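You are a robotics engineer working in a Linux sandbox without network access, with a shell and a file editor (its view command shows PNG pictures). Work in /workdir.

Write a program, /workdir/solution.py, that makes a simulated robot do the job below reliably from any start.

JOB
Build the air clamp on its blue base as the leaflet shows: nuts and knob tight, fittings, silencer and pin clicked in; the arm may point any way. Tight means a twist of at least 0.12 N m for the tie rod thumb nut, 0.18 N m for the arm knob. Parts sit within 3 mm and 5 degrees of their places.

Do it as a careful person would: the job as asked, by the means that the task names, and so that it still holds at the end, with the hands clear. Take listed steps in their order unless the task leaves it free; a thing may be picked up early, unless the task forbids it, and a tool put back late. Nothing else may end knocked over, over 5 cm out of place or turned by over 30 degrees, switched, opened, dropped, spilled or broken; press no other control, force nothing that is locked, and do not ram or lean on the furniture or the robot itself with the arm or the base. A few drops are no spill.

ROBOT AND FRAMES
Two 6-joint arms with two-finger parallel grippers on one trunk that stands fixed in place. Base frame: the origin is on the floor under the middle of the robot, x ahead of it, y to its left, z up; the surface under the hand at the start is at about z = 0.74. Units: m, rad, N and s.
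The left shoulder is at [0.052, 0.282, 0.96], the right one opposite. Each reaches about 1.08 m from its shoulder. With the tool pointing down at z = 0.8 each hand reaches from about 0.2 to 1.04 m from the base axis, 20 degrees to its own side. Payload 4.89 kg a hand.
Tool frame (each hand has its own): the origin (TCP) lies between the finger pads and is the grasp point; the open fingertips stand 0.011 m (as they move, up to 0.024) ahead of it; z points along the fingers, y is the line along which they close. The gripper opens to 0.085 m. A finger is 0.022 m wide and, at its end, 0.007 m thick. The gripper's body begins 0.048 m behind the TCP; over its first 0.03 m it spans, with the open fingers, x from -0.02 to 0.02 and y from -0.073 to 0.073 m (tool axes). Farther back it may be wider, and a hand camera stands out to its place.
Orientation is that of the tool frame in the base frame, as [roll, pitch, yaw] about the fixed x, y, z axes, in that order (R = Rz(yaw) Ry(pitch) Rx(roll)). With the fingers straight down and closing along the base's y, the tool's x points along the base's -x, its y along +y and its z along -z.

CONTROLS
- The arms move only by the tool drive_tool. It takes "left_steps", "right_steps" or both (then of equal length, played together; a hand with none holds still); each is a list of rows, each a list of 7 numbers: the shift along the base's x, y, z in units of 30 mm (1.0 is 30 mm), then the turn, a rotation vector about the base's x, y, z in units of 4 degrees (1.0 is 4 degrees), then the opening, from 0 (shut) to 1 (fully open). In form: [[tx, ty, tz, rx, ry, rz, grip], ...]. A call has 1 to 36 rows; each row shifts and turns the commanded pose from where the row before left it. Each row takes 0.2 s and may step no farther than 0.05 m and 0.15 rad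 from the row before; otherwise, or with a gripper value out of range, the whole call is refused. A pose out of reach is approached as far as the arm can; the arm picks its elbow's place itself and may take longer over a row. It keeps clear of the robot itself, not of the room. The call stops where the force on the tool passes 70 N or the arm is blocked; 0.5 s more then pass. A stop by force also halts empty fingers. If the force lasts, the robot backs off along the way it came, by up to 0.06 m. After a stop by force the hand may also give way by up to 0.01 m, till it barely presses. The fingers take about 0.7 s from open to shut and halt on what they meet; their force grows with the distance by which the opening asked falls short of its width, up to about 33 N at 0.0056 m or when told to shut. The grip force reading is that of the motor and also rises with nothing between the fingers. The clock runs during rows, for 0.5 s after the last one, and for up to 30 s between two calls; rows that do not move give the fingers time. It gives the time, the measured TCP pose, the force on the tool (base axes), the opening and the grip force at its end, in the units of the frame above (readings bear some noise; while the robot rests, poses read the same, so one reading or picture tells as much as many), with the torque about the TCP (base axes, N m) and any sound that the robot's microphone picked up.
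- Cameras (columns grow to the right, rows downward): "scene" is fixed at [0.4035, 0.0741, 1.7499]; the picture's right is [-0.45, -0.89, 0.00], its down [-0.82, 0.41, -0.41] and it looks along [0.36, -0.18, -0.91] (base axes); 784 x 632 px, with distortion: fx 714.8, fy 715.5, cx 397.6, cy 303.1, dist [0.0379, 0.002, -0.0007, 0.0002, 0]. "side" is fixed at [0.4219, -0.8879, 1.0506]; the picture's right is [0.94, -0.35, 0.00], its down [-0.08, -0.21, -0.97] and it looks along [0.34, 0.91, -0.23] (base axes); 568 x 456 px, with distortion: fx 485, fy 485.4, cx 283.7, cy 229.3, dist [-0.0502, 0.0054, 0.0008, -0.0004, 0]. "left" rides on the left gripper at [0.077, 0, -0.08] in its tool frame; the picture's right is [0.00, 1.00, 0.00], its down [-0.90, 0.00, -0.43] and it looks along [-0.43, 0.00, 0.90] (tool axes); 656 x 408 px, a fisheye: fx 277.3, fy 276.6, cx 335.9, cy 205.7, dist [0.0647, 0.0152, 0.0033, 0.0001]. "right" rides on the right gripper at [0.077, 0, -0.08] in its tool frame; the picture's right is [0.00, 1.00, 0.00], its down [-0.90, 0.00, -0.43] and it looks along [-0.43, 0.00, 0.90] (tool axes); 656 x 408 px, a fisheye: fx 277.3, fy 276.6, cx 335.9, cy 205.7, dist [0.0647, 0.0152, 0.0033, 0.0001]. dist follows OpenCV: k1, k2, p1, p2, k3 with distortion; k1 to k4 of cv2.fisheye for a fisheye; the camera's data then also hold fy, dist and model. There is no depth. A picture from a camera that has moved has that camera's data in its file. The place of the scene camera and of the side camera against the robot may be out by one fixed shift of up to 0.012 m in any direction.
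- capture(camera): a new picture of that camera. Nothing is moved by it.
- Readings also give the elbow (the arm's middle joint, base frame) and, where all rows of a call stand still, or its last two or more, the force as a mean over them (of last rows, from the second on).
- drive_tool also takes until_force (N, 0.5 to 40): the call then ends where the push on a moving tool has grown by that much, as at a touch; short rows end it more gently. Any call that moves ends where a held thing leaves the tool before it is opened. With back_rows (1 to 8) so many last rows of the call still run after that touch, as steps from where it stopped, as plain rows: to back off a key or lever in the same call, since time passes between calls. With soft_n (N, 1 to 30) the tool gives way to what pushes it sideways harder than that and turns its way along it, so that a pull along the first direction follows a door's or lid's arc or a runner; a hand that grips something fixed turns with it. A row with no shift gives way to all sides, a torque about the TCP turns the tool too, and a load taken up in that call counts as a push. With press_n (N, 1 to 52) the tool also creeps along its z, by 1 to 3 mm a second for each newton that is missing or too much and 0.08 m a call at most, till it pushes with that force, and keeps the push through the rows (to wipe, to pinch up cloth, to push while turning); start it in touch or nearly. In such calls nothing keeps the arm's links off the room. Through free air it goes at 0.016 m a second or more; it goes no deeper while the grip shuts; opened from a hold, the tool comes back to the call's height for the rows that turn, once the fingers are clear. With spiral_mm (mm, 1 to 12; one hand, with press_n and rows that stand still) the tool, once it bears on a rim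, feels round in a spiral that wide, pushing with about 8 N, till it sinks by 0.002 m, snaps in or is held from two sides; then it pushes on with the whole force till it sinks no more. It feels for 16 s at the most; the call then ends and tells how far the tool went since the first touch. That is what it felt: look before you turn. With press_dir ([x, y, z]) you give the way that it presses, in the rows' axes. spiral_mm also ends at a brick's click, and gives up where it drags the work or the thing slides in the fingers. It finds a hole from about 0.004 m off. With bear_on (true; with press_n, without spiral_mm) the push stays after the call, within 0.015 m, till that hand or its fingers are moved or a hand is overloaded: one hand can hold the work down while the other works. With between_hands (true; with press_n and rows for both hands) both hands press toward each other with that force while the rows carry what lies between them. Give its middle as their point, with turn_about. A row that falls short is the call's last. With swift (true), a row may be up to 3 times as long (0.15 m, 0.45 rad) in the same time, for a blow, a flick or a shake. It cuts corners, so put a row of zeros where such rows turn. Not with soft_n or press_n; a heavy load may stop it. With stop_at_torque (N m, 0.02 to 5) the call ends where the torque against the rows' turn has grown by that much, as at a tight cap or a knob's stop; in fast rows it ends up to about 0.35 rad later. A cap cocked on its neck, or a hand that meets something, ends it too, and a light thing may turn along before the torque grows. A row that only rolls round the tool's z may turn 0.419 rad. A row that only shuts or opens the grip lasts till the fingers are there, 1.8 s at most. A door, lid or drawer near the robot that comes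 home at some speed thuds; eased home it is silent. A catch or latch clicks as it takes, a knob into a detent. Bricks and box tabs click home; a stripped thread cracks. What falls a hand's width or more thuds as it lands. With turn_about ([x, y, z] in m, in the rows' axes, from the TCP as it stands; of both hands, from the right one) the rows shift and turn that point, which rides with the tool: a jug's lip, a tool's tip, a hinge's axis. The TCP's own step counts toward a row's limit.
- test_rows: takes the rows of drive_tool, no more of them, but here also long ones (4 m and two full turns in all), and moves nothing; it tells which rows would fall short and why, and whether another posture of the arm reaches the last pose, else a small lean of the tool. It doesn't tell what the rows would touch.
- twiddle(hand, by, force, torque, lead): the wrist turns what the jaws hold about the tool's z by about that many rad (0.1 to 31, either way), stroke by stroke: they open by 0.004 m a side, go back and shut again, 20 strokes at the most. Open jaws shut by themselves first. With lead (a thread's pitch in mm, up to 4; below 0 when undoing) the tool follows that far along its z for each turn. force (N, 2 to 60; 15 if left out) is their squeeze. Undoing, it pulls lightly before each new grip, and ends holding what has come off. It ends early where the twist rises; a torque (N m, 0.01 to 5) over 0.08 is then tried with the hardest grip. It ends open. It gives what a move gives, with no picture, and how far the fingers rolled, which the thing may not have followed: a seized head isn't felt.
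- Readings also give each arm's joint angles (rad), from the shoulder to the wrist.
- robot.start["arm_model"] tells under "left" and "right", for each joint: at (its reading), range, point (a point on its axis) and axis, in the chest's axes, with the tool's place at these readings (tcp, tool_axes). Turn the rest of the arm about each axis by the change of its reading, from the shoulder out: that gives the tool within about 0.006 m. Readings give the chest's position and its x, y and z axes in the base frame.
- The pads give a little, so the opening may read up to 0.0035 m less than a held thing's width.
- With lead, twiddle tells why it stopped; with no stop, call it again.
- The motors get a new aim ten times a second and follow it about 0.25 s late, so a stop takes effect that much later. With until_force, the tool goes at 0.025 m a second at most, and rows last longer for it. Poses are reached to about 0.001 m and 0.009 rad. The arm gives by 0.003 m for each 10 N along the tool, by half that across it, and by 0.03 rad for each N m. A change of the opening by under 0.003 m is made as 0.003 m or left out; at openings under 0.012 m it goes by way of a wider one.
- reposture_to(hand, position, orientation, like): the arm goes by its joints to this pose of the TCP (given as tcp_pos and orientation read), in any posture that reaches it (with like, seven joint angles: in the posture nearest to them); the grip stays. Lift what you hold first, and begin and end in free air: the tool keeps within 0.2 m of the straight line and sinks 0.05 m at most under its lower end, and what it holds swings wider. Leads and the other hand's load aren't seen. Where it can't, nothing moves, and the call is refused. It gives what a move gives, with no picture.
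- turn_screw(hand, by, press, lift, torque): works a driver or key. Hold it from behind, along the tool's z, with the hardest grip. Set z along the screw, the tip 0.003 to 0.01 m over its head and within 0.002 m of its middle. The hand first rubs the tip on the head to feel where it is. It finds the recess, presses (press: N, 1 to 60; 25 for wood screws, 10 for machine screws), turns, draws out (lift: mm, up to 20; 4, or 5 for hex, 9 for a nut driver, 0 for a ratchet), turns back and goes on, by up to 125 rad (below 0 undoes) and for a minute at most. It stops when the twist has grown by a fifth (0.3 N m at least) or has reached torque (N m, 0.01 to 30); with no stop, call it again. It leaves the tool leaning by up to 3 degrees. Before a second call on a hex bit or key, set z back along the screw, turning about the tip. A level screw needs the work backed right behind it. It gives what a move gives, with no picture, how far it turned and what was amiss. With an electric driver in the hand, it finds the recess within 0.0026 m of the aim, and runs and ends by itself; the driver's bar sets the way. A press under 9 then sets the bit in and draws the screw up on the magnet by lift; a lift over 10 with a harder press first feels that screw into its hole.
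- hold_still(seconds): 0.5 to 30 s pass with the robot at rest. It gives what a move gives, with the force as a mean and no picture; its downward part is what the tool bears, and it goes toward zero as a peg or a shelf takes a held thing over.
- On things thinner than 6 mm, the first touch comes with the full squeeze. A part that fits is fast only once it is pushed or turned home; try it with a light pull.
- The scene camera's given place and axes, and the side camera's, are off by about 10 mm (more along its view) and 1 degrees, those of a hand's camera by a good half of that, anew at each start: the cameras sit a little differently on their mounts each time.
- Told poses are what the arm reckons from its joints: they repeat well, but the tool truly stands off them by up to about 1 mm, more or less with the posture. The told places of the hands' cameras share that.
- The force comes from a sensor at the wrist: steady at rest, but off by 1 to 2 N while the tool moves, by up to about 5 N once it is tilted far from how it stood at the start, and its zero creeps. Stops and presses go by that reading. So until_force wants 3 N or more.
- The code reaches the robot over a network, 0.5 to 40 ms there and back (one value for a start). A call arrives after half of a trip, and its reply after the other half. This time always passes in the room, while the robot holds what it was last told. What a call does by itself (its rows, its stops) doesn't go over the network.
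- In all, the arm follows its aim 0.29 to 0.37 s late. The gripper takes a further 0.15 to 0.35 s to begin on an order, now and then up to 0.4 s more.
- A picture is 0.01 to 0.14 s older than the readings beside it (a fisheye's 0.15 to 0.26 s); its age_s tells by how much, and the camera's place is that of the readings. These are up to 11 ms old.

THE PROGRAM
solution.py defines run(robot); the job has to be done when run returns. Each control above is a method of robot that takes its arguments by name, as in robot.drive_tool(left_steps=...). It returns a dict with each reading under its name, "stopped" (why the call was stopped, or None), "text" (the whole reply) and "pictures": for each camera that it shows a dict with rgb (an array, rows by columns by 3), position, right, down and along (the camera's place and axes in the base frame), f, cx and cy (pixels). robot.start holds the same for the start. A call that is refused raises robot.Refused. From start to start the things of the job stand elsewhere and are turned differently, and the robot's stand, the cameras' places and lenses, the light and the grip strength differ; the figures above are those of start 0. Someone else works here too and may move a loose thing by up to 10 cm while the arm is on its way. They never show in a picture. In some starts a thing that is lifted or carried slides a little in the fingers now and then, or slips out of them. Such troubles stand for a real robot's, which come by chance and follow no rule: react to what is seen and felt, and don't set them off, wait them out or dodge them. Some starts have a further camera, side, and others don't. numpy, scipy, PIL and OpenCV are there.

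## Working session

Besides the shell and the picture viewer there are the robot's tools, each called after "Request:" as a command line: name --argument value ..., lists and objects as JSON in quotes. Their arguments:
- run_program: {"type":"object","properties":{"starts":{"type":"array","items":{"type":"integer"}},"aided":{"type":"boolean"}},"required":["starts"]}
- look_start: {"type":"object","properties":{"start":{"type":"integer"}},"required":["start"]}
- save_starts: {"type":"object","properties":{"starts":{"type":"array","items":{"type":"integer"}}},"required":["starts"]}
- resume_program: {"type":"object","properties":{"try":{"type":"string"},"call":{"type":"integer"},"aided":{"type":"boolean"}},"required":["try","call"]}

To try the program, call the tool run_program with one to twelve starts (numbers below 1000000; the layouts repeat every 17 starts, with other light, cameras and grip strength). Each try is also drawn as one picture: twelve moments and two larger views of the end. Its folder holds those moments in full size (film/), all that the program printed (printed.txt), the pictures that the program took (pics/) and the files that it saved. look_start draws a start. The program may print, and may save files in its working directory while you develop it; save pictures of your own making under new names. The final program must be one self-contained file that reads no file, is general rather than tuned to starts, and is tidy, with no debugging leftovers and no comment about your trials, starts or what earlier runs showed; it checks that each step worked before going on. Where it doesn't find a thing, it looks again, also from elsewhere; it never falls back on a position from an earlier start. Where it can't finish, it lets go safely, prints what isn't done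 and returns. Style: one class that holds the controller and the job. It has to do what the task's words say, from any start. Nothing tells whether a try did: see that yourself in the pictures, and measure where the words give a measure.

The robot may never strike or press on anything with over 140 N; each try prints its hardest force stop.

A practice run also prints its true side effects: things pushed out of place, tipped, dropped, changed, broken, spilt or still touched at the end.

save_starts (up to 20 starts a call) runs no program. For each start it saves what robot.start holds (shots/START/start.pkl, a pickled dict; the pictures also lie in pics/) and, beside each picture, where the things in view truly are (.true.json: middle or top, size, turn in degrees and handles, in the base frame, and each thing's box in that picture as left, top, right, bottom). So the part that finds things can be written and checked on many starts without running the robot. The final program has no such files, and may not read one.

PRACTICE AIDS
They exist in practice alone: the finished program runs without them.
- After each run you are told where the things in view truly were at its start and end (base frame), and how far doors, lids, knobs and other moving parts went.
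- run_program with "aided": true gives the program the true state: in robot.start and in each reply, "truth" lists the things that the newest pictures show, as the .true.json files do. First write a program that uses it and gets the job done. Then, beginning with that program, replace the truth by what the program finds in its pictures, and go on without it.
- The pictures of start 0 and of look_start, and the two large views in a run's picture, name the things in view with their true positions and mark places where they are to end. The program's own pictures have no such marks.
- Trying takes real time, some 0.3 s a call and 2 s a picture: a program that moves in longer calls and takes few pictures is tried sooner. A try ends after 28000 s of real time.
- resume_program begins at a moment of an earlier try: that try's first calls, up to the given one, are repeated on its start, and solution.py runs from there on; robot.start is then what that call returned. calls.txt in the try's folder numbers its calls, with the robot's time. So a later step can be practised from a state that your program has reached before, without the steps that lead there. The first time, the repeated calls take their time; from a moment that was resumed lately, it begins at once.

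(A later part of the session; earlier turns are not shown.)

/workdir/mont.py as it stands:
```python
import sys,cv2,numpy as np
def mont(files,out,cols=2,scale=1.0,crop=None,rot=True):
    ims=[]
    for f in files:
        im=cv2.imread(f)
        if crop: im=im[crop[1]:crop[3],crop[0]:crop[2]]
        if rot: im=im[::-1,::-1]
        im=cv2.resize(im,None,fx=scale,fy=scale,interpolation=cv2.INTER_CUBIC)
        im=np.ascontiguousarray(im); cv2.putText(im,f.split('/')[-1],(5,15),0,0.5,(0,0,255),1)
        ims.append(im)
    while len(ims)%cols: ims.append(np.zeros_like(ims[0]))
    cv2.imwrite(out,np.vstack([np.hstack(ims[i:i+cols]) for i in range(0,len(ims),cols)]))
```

Request:
run_program --starts '[1,2,3,4,5,6,10,14]' --aided true

```text
start 1: the program ran to its end; ended at 94 s after 67 calls; force stops 0; side effects: none; picture: runs/028_start1/film.png
truly, at the start (base frame, m): cylinder gasket middle [0.815, 0.345, 0.755], turned -90.0 degrees; cylinder gasket middle [0.903, 0.345, 0.755], turned -90.0 degrees; buffer ring middle [0.744, 0.342, 0.744], turned 173.0 degrees; buffer ring middle [0.642, 0.314, 0.744], turned 91.0 degrees; cylinder barrel middle [0.973, 0.146, 0.765], turned -90.0 degrees; piston rod middle [0.71, 0.235, 0.8], turned 62.0 degrees; piston ring middle [0.96, 0.258, 0.744], turned 150.0 degrees; cylinder head middle [0.823, 0.221, 0.749], turned 53.0 degrees; rod bush middle [0.93, -0.118, 0.752], turned 53.0 degrees; rod wiper middle [0.798, -0.091, 0.744], turned 89.0 degrees; clamp arm middle [0.682, 0.107, 0.747], turned 24.0 degrees; tie rod thumb nut middle [0.748, -0.063, 0.751], turned 18.0 degrees; tie rod thumb nut middle [0.668, -0.357, 0.751], turned -120.0 degrees; tie rod thumb nut middle [0.912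, -0.2, 0.751], turned -14.0 degrees; tie rod thumb nut middle [0.706, -0.057, 0.751], turned 63.0 degrees; arm knob middle [0.655, -0.07, 0.749], turned -26.0 degrees
truly, at the end (base frame, m): cylinder gasket middle [0.815, 0.345, 0.755], turned -90.0 degrees; cylinder gasket middle [0.903, 0.345, 0.755], turned -90.0 degrees; buffer ring middle [0.744, 0.342, 0.744], turned 173.0 degrees; buffer ring middle [0.642, 0.314, 0.744], turned 91.0 degrees; cylinder barrel middle [0.973, 0.146, 0.765], turned -90.0 degrees; piston rod middle [0.71, 0.235, 0.8], turned 62.0 degrees; piston ring middle [0.96, 0.258, 0.744], turned 150.0 degrees; cylinder head middle [0.823, 0.221, 0.749], turned 53.0 degrees; rod bush middle [0.93, -0.118, 0.752], turned 53.0 degrees; rod wiper middle [0.798, -0.091, 0.744], turned 89.0 degrees; clamp arm middle [0.682, 0.107, 0.747], turned 24.0 degrees; tie rod thumb nut middle [0.748, -0.063, 0.751], turned 18.0 degrees; tie rod thumb nut middle [0.668, -0.357, 0.751], turned -120.0 degrees; tie rod thumb nut middle [0.912, -0.2, 0.751], turned -14.0 degrees; tie rod thumb nut middle [0.706, -0.057, 0.751], turned 63.0 degrees; arm knob middle [0.655, -0.07, 0.749], turned -26.0 degrees
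real 106.0437421798706

start 2: the program ran to its end; ended at 94 s after 67 calls; force stops 0; side effects: none; picture: runs/028_start2/film.png
truly, at the start (base frame, m): cylinder gasket middle [0.813, 0.197, 0.755], turned -97.0 degrees; cylinder gasket middle [0.906, 0.19, 0.755], turned -94.0 degrees; buffer ring middle [0.715, 0.246, 0.744], turned 103.0 degrees; buffer ring middle [0.736, 0.159, 0.744], turned 39.0 degrees; cylinder barrel middle [1.034, 0.213, 0.765], turned 141.0 degrees; piston rod middle [0.831, -0.005, 0.8], turned 101.0 degrees; piston ring middle [0.686, 0.022, 0.744], turned 178.0 degrees; cylinder head middle [0.65, 0.104, 0.749], turned -174.0 degrees; rod bush middle [0.691, -0.164, 0.752], turned 17.0 degrees; rod wiper middle [0.913, -0.246, 0.744], turned -149.0 degrees; clamp arm middle [0.752, -0.236, 0.747], turned -36.0 degrees; tie rod thumb nut middle [0.836, 0.111, 0.751], turned -7.0 degrees; tie rod thumb nut middle [0.657, -0.205, 0.751], turned -96.0 degrees; tie rod thumb nut middle [0.641, -0.477, 0.751], turned -160.0 degrees; tie rod thumb nut middle [0.907, -0.415, 0.751], turned -85.0 degrees; arm knob middle [0.643, -0.304, 0.749], turned 163.0 degrees
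truly, at the end (base frame, m): cylinder gasket middle [0.813, 0.197, 0.755], turned -97.0 degrees; cylinder gasket middle [0.906, 0.19, 0.755], turned -94.0 degrees; buffer ring middle [0.715, 0.246, 0.744], turned 103.0 degrees; buffer ring middle [0.736, 0.159, 0.744], turned 39.0 degrees; cylinder barrel middle [1.034, 0.213, 0.765], turned 141.0 degrees; piston rod middle [0.831, -0.005, 0.8], turned 101.0 degrees; piston ring middle [0.686, 0.022, 0.744], turned 178.0 degrees; cylinder head middle [0.65, 0.104, 0.749], turned -174.0 degrees; rod bush middle [0.691, -0.164, 0.752], turned 17.0 degrees; rod wiper middle [0.913, -0.246, 0.744], turned -149.0 degrees; clamp arm middle [0.752, -0.236, 0.747], turned -36.0 degrees; tie rod thumb nut middle [0.836, 0.111, 0.751], turned -7.0 degrees; tie rod thumb nut middle [0.657, -0.205, 0.751], turned -96.0 degrees; tie rod thumb nut middle [0.641, -0.477, 0.751], turned -160.0 degrees; tie rod thumb nut middle [0.907, -0.415, 0.751], turned -85.0 degrees; arm knob middle [0.643, -0.304, 0.749], turned 163.0 degrees
real 100.38569617271423

start 3: the program ran to its end; ended at 93 s after 67 calls; force stops 0; side effects: none; picture: runs/028_start3/film.png
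truly, at the start (base frame, m): cylinder gasket middle [0.815, 0.345, 0.755], turned -90.0 degrees; cylinder gasket middle [0.902, 0.34, 0.755], turned -92.0 degrees; buffer ring middle [0.69, 0.363, 0.744], turned -178.0 degrees; buffer ring middle [0.979, 0.41, 0.744], turned -80.0 degrees; cylinder barrel middle [0.943, 0.207, 0.765], turned -169.0 degrees; piston rod middle [0.698, -0.062, 0.8], turned 105.0 degrees; piston ring middle [0.674, 0.25, 0.744], turned 157.0 degrees; cylinder head middle [0.695, 0.137, 0.749], turned -85.0 degrees; rod bush middle [0.843, -0.12, 0.752], turned -52.0 degrees; rod wiper middle [0.657, -0.22, 0.744], turned -26.0 degrees; clamp arm middle [0.891, -0.266, 0.747], turned -147.0 degrees; tie rod thumb nut middle [0.627, -0.045, 0.751], turned -135.0 degrees; tie rod thumb nut middle [0.741, -0.358, 0.751], turned -100.0 degrees; tie rod thumb nut middle [0.703, 0.032, 0.751], turned -167.0 degrees; tie rod thumb nut middle [1.06, -0.235, 0.751], turned -107.0 degrees; arm knob middle [0.665, -0.283, 0.749], turned 58.0 degrees
truly, at the end (base frame, m): cylinder gasket middle [0.815, 0.345, 0.755], turned -90.0 degrees; cylinder gasket middle [0.902, 0.34, 0.755], turned -92.0 degrees; buffer ring middle [0.69, 0.363, 0.744], turned -178.0 degrees; buffer ring middle [0.979, 0.41, 0.744], turned -80.0 degrees; cylinder barrel middle [0.943, 0.207, 0.765], turned -169.0 degrees; piston rod middle [0.698, -0.062, 0.8], turned 105.0 degrees; piston ring middle [0.674, 0.25, 0.744], turned 157.0 degrees; cylinder head middle [0.695, 0.137, 0.749], turned -85.0 degrees; rod bush middle [0.843, -0.12, 0.752], turned -52.0 degrees; rod wiper middle [0.657, -0.22, 0.744], turned -26.0 degrees; clamp arm middle [0.891, -0.266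, 0.747], turned -147.0 degrees; tie rod thumb nut middle [0.627, -0.045, 0.751], turned -135.0 degrees; tie rod thumb nut middle [0.741, -0.358, 0.751], turned -100.0 degrees; tie rod thumb nut middle [0.703, 0.032, 0.751], turned -167.0 degrees; tie rod thumb nut middle [1.06, -0.235, 0.751], turned -107.0 degrees; arm knob middle [0.665, -0.283, 0.749], turned 58.0 degrees
real 99.35748291015625

start 4: the program ran to its end; ended at 94 s after 67 calls; force stops 0; side effects: none; picture: runs/028_start4/film.png
truly, at the start (base frame, m): cylinder gasket middle [0.815, 0.245, 0.755], turned -90.0 degrees; cylinder gasket middle [0.899, 0.24, 0.755], turned -89.0 degrees; buffer ring middle [0.616, -0.037, 0.744], turned -145.0 degrees; buffer ring middle [0.722, 0.078, 0.744], turned 156.0 degrees; cylinder barrel middle [0.965, 0.118, 0.765], turned 55.0 degrees; piston rod middle [0.648, 0.09, 0.8], turned 145.0 degrees; piston ring middle [0.794, 0.094, 0.744], turned -28.0 degrees; cylinder head middle [0.902, -0.213, 0.749], turned 117.0 degrees; rod bush middle [0.646, -0.152, 0.752], turned -82.0 degrees; rod wiper middle [0.801, -0.276, 0.744], turned -6.0 degrees; clamp arm middle [0.995, -0.095, 0.747], turned -115.0 degrees; tie rod thumb nut middle [0.622, -0.299, 0.751], turned -35.0 degrees; tie rod thumb nut middle [0.709, -0.085, 0.751], turned -121.0 degrees; tie rod thumb nut middle [0.84, -0.44, 0.751], turned -25.0 degrees; tie rod thumb nut middle [0.74, -0.049, 0.751], turned 168.0 degrees; arm knob middle [0.987, -0.249, 0.749], turned 145.0 degrees
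truly, at the end (base frame, m): cylinder gasket middle [0.815, 0.245, 0.755], turned -90.0 degrees; cylinder gasket middle [0.899, 0.24, 0.755], turned -89.0 degrees; buffer ring middle [0.616, -0.037, 0.744], turned -145.0 degrees; buffer ring middle [0.722, 0.078, 0.744], turned 156.0 degrees; cylinder barrel middle [0.965, 0.118, 0.765], turned 55.0 degrees; piston rod middle [0.648, 0.09, 0.8], turned 145.0 degrees; piston ring middle [0.794, 0.094, 0.744], turned -28.0 degrees; cylinder head middle [0.902, -0.213, 0.749], turned 117.0 degrees; rod bush middle [0.646, -0.152, 0.752], turned -82.0 degrees; rod wiper middle [0.801, -0.276, 0.744], turned -6.0 degrees; clamp arm middle [0.995, -0.095, 0.747], turned -115.0 degrees; tie rod thumb nut middle [0.622, -0.299, 0.751], turned -35.0 degrees; tie rod thumb nut middle [0.709, -0.085, 0.751], turned -121.0 degrees; tie rod thumb nut middle [0.84, -0.44, 0.751], turned -25.0 degrees; tie rod thumb nut middle [0.74, -0.049, 0.751], turned 168.0 degrees; arm knob middle [0.987, -0.249, 0.749], turned 145.0 degrees
real 106.11541676521301

start 5: the program ran to its end; ended at 94 s after 67 calls; force stops 0; side effects: none; picture: runs/028_start5/film.png
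truly, at the start (base frame, m): cylinder gasket middle [0.815, 0.145, 0.755], turned -90.0 degrees; cylinder gasket middle [0.901, 0.144, 0.755], turned -90.0 degrees; buffer ring middle [0.637, 0.265, 0.744], turned -45.0 degrees; buffer ring middle [1.001, -0.083, 0.744], turned 1.0 degrees; cylinder barrel middle [1.043, 0.12, 0.765], turned -81.0 degrees; piston rod middle [0.704, 0.006, 0.8], turned -161.0 degrees; piston ring middle [0.847, 0.265, 0.744], turned 74.0 degrees; cylinder head middle [0.805, 0.014, 0.749], turned 82.0 degrees; rod bush middle [0.67, -0.574, 0.752], turned 142.0 degrees; rod wiper middle [0.676, -0.339, 0.744], turned 141.0 degrees; clamp arm middle [0.688, -0.207, 0.747], turned -122.0 degrees; tie rod thumb nut middle [0.662, -0.455, 0.751], turned -163.0 degrees; tie rod thumb nut middle [0.726, -0.297, 0.751], turned -19.0 degrees; tie rod thumb nut middle [1.01, -0.199, 0.751], turned 86.0 degrees; tie rod thumb nut middle [0.621, -0.424, 0.751], turned 20.0 degrees; arm knob middle [0.711, -0.078, 0.749], turned 96.0 degrees
truly, at the end (base frame, m): cylinder gasket middle [0.815, 0.145, 0.755], turned -90.0 degrees; cylinder gasket middle [0.901, 0.144, 0.755], turned -90.0 degrees; buffer ring middle [0.637, 0.265, 0.744], turned -45.0 degrees; buffer ring middle [1.001, -0.083, 0.744], turned 1.0 degrees; cylinder barrel middle [1.043, 0.12, 0.765], turned -81.0 degrees; piston rod middle [0.704, 0.006, 0.8], turned -161.0 degrees; piston ring middle [0.847, 0.265, 0.744], turned 74.0 degrees; cylinder head middle [0.805, 0.014, 0.749], turned 82.0 degrees; rod bush middle [0.67, -0.574, 0.752], turned 142.0 degrees; rod wiper middle [0.676, -0.339, 0.744], turned 141.0 degrees; clamp arm middle [0.688, -0.207, 0.747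], turned -122.0 degrees; tie rod thumb nut middle [0.662, -0.455, 0.751], turned -163.0 degrees; tie rod thumb nut middle [0.726, -0.297, 0.751], turned -19.0 degrees; tie rod thumb nut middle [1.01, -0.199, 0.751], turned 86.0 degrees; tie rod thumb nut middle [0.621, -0.424, 0.751], turned 20.0 degrees; arm knob middle [0.711, -0.078, 0.749], turned 96.0 degrees
real 102.76019859313965

start 6: the program ran to its end; ended at 94 s after 67 calls; force stops 0; side effects: none; picture: runs/028_start6/film.png
truly, at the start (base frame, m): cylinder gasket middle [0.818, 0.148, 0.755], turned -94.0 degrees; cylinder gasket middle [0.904, 0.143, 0.755], turned -88.0 degrees; buffer ring middle [0.875, -0.039, 0.744], turned 138.0 degrees; buffer ring middle [1.053, 0.207, 0.744], turned -170.0 degrees; cylinder barrel middle [0.761, -0.019, 0.765], turned 117.0 degrees; piston rod middle [0.804, -0.347, 0.8], turned 158.0 degrees; piston ring middle [0.831, 0.236, 0.744], turned 108.0 degrees; cylinder head middle [0.682, -0.192, 0.749], turned -117.0 degrees; rod bush middle [0.911, -0.381, 0.752], turned -118.0 degrees; rod wiper middle [0.618, -0.47, 0.744], turned 11.0 degrees; clamp arm middle [0.673, -0.306, 0.747], turned -96.0 degrees; tie rod thumb nut middle [1.028, -0.502, 0.751], turned 22.0 degrees; tie rod thumb nut middle [0.799, -0.51, 0.751], turned 22.0 degrees; tie rod thumb nut middle [0.803, -0.454, 0.751], turned 130.0 degrees; tie rod thumb nut middle [1.006, -0.441, 0.751], turned -10.0 degrees; arm knob middle [0.639, -0.419, 0.749], turned 45.0 degrees
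truly, at the end (base frame, m): cylinder gasket middle [0.818, 0.148, 0.755], turned -94.0 degrees; cylinder gasket middle [0.904, 0.143, 0.755], turned -88.0 degrees; buffer ring middle [0.875, -0.039, 0.744], turned 138.0 degrees; buffer ring middle [1.053, 0.207, 0.744], turned -170.0 degrees; cylinder barrel middle [0.761, -0.019, 0.765], turned 117.0 degrees; piston rod middle [0.804, -0.347, 0.8], turned 158.0 degrees; piston ring middle [0.831, 0.236, 0.744], turned 108.0 degrees; cylinder head middle [0.682, -0.192, 0.749], turned -117.0 degrees; rod bush middle [0.911, -0.381, 0.752], turned -118.0 degrees; rod wiper middle [0.618, -0.47, 0.744], turned 11.0 degrees; clamp arm middle [0.673, -0.306, 0.747], turned -96.0 degrees; tie rod thumb nut middle [1.028, -0.502, 0.751], turned 22.0 degrees; tie rod thumb nut middle [0.799, -0.51, 0.751], turned 22.0 degrees; tie rod thumb nut middle [0.803, -0.454, 0.751], turned 130.0 degrees; tie rod thumb nut middle [1.006, -0.441, 0.751], turned -10.0 degrees; arm knob middle [0.639, -0.419, 0.749], turned 45.0 degrees
real 104.49407768249512

start 10: the program ran to its end; ended at 95 s after 67 calls; force stops 0; side effects: none; picture: runs/028_start10/film.png
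truly, at the start (base frame, m): cylinder gasket middle [0.815, 0.295, 0.755], turned -90.0 degrees; cylinder gasket middle [0.907, 0.292, 0.755], turned -87.0 degrees; buffer ring middle [0.649, 0.344, 0.744], turned -34.0 degrees; buffer ring middle [0.715, 0.332, 0.744], turned -72.0 degrees; cylinder barrel middle [0.853, 0.117, 0.765], turned 21.0 degrees; piston rod middle [0.694, 0.269, 0.8], turned -162.0 degrees; piston ring middle [0.738, 0.017, 0.744], turned -116.0 degrees; cylinder head middle [0.742, 0.443, 0.749], turned -11.0 degrees; rod bush middle [0.872, -0.143, 0.752], turned -33.0 degrees; rod wiper middle [0.679, 0.038, 0.744], turned -83.0 degrees; clamp arm middle [0.657, -0.105, 0.747], turned 148.0 degrees; tie rod thumb nut middle [0.956, -0.348, 0.751], turned -172.0 degrees; tie rod thumb nut middle [0.975, -0.077, 0.751], turned -32.0 degrees; tie rod thumb nut middle [0.655, -0.269, 0.751], turned 155.0 degrees; tie rod thumb nut middle [0.92, -0.233, 0.751], turned -156.0 degrees; arm knob middle [0.814, -0.209, 0.749], turned 163.0 degrees
truly, at the end (base frame, m): cylinder gasket middle [0.815, 0.295, 0.755], turned -90.0 degrees; cylinder gasket middle [0.907, 0.292, 0.755], turned -87.0 degrees; buffer ring middle [0.649, 0.344, 0.744], turned -34.0 degrees; buffer ring middle [0.715, 0.332, 0.744], turned -72.0 degrees; cylinder barrel middle [0.853, 0.117, 0.765], turned 21.0 degrees; piston rod middle [0.694, 0.269, 0.8], turned -162.0 degrees; piston ring middle [0.738, 0.017, 0.744], turned -116.0 degrees; cylinder head middle [0.742, 0.443, 0.749], turned -11.0 degrees; rod bush middle [0.872, -0.143, 0.752], turned -33.0 degrees; rod wiper middle [0.679, 0.038, 0.744], turned -83.0 degrees; clamp arm middle [0.657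, -0.105, 0.747], turned 148.0 degrees; tie rod thumb nut middle [0.956, -0.348, 0.751], turned -172.0 degrees; tie rod thumb nut middle [0.975, -0.077, 0.751], turned -32.0 degrees; tie rod thumb nut middle [0.655, -0.269, 0.751], turned 155.0 degrees; tie rod thumb nut middle [0.92, -0.233, 0.751], turned -156.0 degrees; arm knob middle [0.814, -0.209, 0.749], turned 163.0 degrees
real 104.38900756835938

start 14: the program ran to its end; ended at 93 s after 67 calls; force stops 0; side effects: none; picture: runs/028_start14/film.png
truly, at the start (base frame, m): cylinder gasket middle [0.817, 0.24, 0.755], turned -93.0 degrees; cylinder gasket middle [0.903, 0.245, 0.755], turned -90.0 degrees; buffer ring middle [0.722, -0.064, 0.744], turned 167.0 degrees; buffer ring middle [0.929, 0.134, 0.744], turned 60.0 degrees; cylinder barrel middle [0.965, -0.072, 0.765], turned 94.0 degrees; piston rod middle [0.669, 0.063, 0.8], turned -124.0 degrees; piston ring middle [0.717, 0.235, 0.744], turned -3.0 degrees; cylinder head middle [0.825, 0.086, 0.749], turned 88.0 degrees; rod bush middle [0.755, -0.115, 0.752], turned -85.0 degrees; rod wiper middle [0.837, -0.167, 0.744], turned -43.0 degrees; clamp arm middle [0.667, -0.37, 0.747], turned -37.0 degrees; tie rod thumb nut middle [0.727, 0.031, 0.751], turned -119.0 degrees; tie rod thumb nut middle [0.754, -0.019, 0.751], turned 81.0 degrees; tie rod thumb nut middle [0.815, -0.344, 0.751], turned -78.0 degrees; tie rod thumb nut middle [0.664, -0.23, 0.751], turned -56.0 degrees; arm knob middle [0.78, -0.265, 0.749], turned 48.0 degrees
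truly, at the end (base frame, m): cylinder gasket middle [0.817, 0.24, 0.755], turned -93.0 degrees; cylinder gasket middle [0.903, 0.245, 0.755], turned -90.0 degrees; buffer ring middle [0.722, -0.064, 0.744], turned 167.0 degrees; buffer ring middle [0.929, 0.134, 0.744], turned 60.0 degrees; cylinder barrel middle [0.965, -0.072, 0.765], turned 94.0 degrees; piston rod middle [0.669, 0.063, 0.8], turned -124.0 degrees; piston ring middle [0.717, 0.235, 0.744], turned -3.0 degrees; cylinder head middle [0.825, 0.086, 0.749], turned 88.0 degrees; rod bush middle [0.755, -0.115, 0.752], turned -85.0 degrees; rod wiper middle [0.837, -0.167, 0.744], turned -43.0 degrees; clamp arm middle [0.667, -0.37, 0.747], turned -37.0 degrees; tie rod thumb nut middle [0.727, 0.031, 0.751], turned -119.0 degrees; tie rod thumb nut middle [0.754, -0.019, 0.751], turned 81.0 degrees; tie rod thumb nut middle [0.815, -0.344, 0.751], turned -78.0 degrees; tie rod thumb nut middle [0.664, -0.23, 0.751], turned -56.0 degrees; arm knob middle [0.78, -0.265, 0.749], turned 48.0 degrees
real 97.83120107650757
```

```bash
cd /workdir; python -c "
from mont import *
mont(['runs/028_start14/my_%d.png'%n for n in (3,4,8,11,20,22)],'v/a.png',2,1.0)
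"
```

```text
(no output)
```

View /workdir/v/a.png

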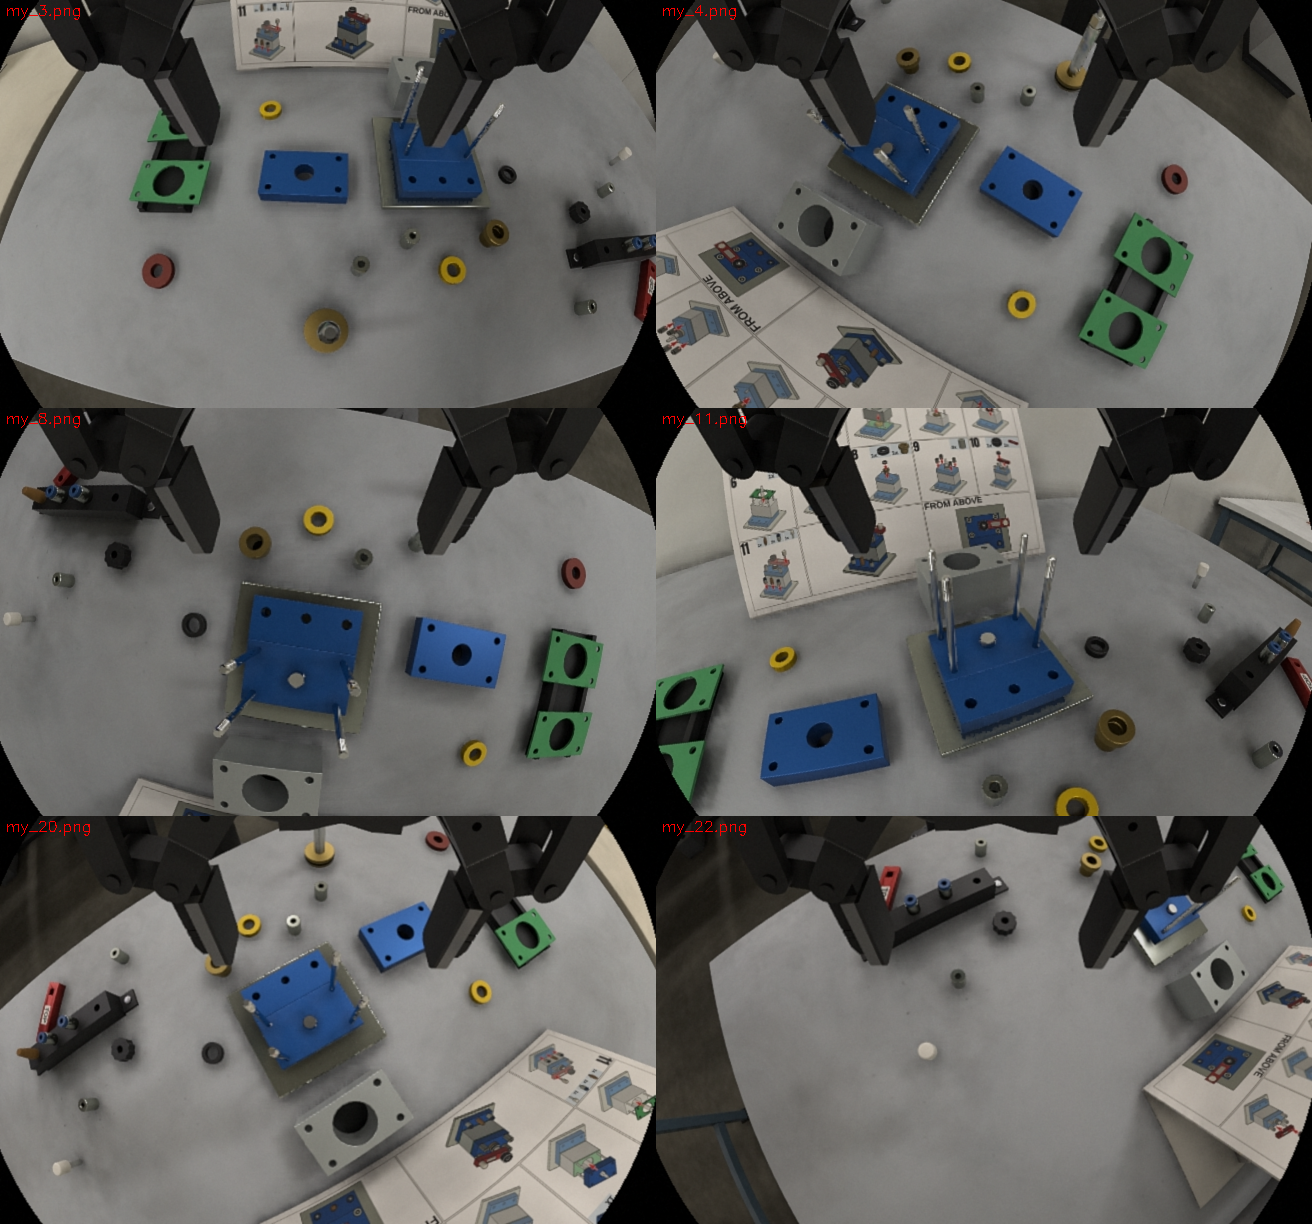

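```bash
cd /workdir; ls; ls runs; cat src/collect.py
```

```text
cal_l0.pkl
cal_r0.pkl
devbase.py
devfull.py
efit.py
kin.py
lib.py
mont.py
pics
rect.py
runs
shots
solution.py
src
start0
t1.py
t2.py
t3.py
t4.py
t5.py
t6.py
t7.py
t8.py
v
002_start0
003_start0
004_start0
005_start0
006_start0
007_start0
008_start0
009_start0
010_start0
011_start1
012_start0
013_start0
014_start0
015_start0
016_start0
017_start0
018_start0
019_start0
020_start0
021_start0
022_start0
023_start0
024_start0
025_start0
026_start0
026_start1
026_start2
026_start3
026_start4
026_start5
027_start0
028_start1
028_start10
028_start14
028_start2
028_start3
028_start4
028_start5
028_start6
import numpy as np, cv2, pickle, time
from scipy.spatial.transform import Rotation as Rot
SIDE = {'left': 1, 'right': -1}
CAMERA_PLACE = np.array([0.077, 0, -0.0795])
def frame(pose):
    cy, sy, ct, st = np.cos(np.radians(pose[3])), np.sin(np.radians(pose[3])), np.cos(np.radians(pose[4])), np.sin(np.radians(pose[4]))
    return np.array([[-cy * ct, -sy, cy * st], [-sy * ct, cy, sy * st], [-st, 0, -ct]])
def arm(hand, pose):
    s = SIDE[hand]; M = frame(pose); z = M[:, 2]
    v = pose[:3] - 0.242 * z - [0.06, 0.42 * s, 0.96]
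    a = np.arctan2(v[1], v[0]) + s * np.arcsin(0.1333 / np.hypot(v[0], v[1]))
    e = np.array([np.cos(a), np.sin(a), 0]); t = np.array([-e[1], e[0], 0])
    a5 = np.cross(z, t); a5 /= np.linalg.norm(a5); q = v - 0.0997 * a5
    return np.hypot(q @ e, q[2]), -t @ M[:, 0], e
class C:
    def __init__(s, robot):
        s.robot = robot; s.now = robot.start; s.views = []
    def pose(s, h):
        M = Rot.from_euler('xyz', s.now[h + '_orientation']).as_matrix(); q = s.now[h + '_joint angles']
        yaw = np.degrees(np.arctan2(-M[0, 1], M[1, 1])); near = -SIDE[h] * np.degrees(q[0] - q[6])
        return np.r_[s.now[h + '_tcp_pos'], near + (yaw - near + 180) % 360 - 180, np.degrees(np.arctan2(-M[2, 0], -M[2, 2]))]
    def reach(s, h, pose):
        pose = np.array(pose, float)
        for _ in range(8):
            sp, _, e = arm(h, pose)
            if sp < 0.8005: break
            pose[:3] -= e * (sp - 0.8)
        return pose
    def move(s, h, goal, grip=1.0):
        a = s.pose(h); goal = s.reach(h, goal); d = goal - a
        n = int(max(np.linalg.norm(d[:3]) / 0.04, np.linalg.norm(d[3:]) / 7.5)) + 1
        p, R = a[:3], Rot.from_euler('xyz', s.now[h + '_orientation']); rows = []
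        for i in range(1, n + 1):
            q = s.reach(h, a + d * i / n); Q = Rot.from_matrix(frame(q))
            rows.append([float(x) for x in np.r_[(q[:3] - p) / 0.03, (Q * R.inv()).as_rotvec(degrees=True) / 4, grip]]); p, R = q[:3], Q
        rows += [[0] * 6 + [grip]] * 2
        for i in range(0, len(rows), 36):
            s.now = s.robot.drive_tool(**{h + '_steps': rows[i:i + 36]})
            if s.now['stopped']: print('STOP', s.now['stopped'])
        if np.linalg.norm(s.pose(h)[:3] - goal[:3]) > 0.003: raise SystemExit(f'short {h} {goal.round(3)} {s.pose(h).round(3)}')
    def snap(s, h, tag):
        r = s.robot.capture(camera=h); p = dict(r['pictures'][h]); k = len(s.views)
        cv2.imwrite(f'my_{k}.png', p.pop('rgb')[..., ::-1])
        p.update(hand=h, tag=tag, now={k: v for k, v in s.now.items() if k.startswith(h)}, truth=r.get('truth')); s.views.append(p)
    def eye(s, h, eye, yaw, tilt, tag):
        pose = np.r_[eye, yaw, tilt]; pose[:3] -= frame(pose) @ CAMERA_PLACE
        s.move(h, pose); s.snap(h, tag)
def base_y(start):
    p = start['pictures']['scene']; im = p['rgb'].astype(float)
    m = cv2.morphologyEx(((im[..., 2] > 1.6 * im[..., 0] + 5) & (im[..., 2] > 1.25 * im[..., 1])).astype(np.uint8), cv2.MORPH_CLOSE, np.ones((5, 5)))
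    n, l, st, c = cv2.connectedComponentsWithStats(m)
    K = np.array([[p['f'], 0, p['cx']], [0, p['fy'], p['cy']], [0, 0, 1]])
    u = cv2.undistortPoints(c[1:].reshape(-1, 1, 2), K, np.array(p['dist'])).reshape(-1, 2)
    v = np.c_[u, np.ones(len(u))] @ np.array([p['right'], p['down'], p['along']]); P = p['position'] + v * ((0.76 - p['position'][2]) / v[:, 2])[:, None]
    return P[np.argmax(st[1:, 4] * (abs(P[:, 0] - 0.847) < 0.075) * (abs(P[:, 1] + 0.05) < 0.19)), 1]
def run(robot):
    c = C(robot); t0 = time.time(); B = np.array([0.847, base_y(robot.start), 0.766])
    c.move('right', [0.5, -0.58, 1.0, 0, 0])
    for h in ('left', 'right'):
        s = SIDE[h]
        for y in (0.52, 0.37, 0.22, 0.07): c.eye(h, [0.67, y * s, 1.01], 0, 0, 'survey')
        for y in (0.07, 0.22, 0.37, 0.52): c.eye(h, [0.91, y * s, 1.03], -150 * s, -15, 'survey')
        head = np.degrees(np.arctan2(B[1] - 0.42 * s, B[0] - 0.06)) + 9 * s
        for yaw, tilt, z in ((-150, -25, 1.0), (-95, -5, 0.98), (-50, 15, 0.96), (0, 25, 0.94), (0, 0, 0.98), (50, 15, 0.96), (95, -5, 0.98), (150, -25, 1.0)):
            yaw = head + yaw * s; back = (z - B[2]) * np.tan(np.radians(tilt + 15))
            c.eye(h, [B[0] - back * np.cos(np.radians(yaw)), B[1] - back * np.sin(np.radians(yaw)), z], yaw, tilt, 'cal')
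        c.move(h, [0.5, 0.58 * s, 1.0, 0, 0])
    pickle.dump(c.views, open('my_views.pkl', 'wb')); print('real', time.time() - t0)
```

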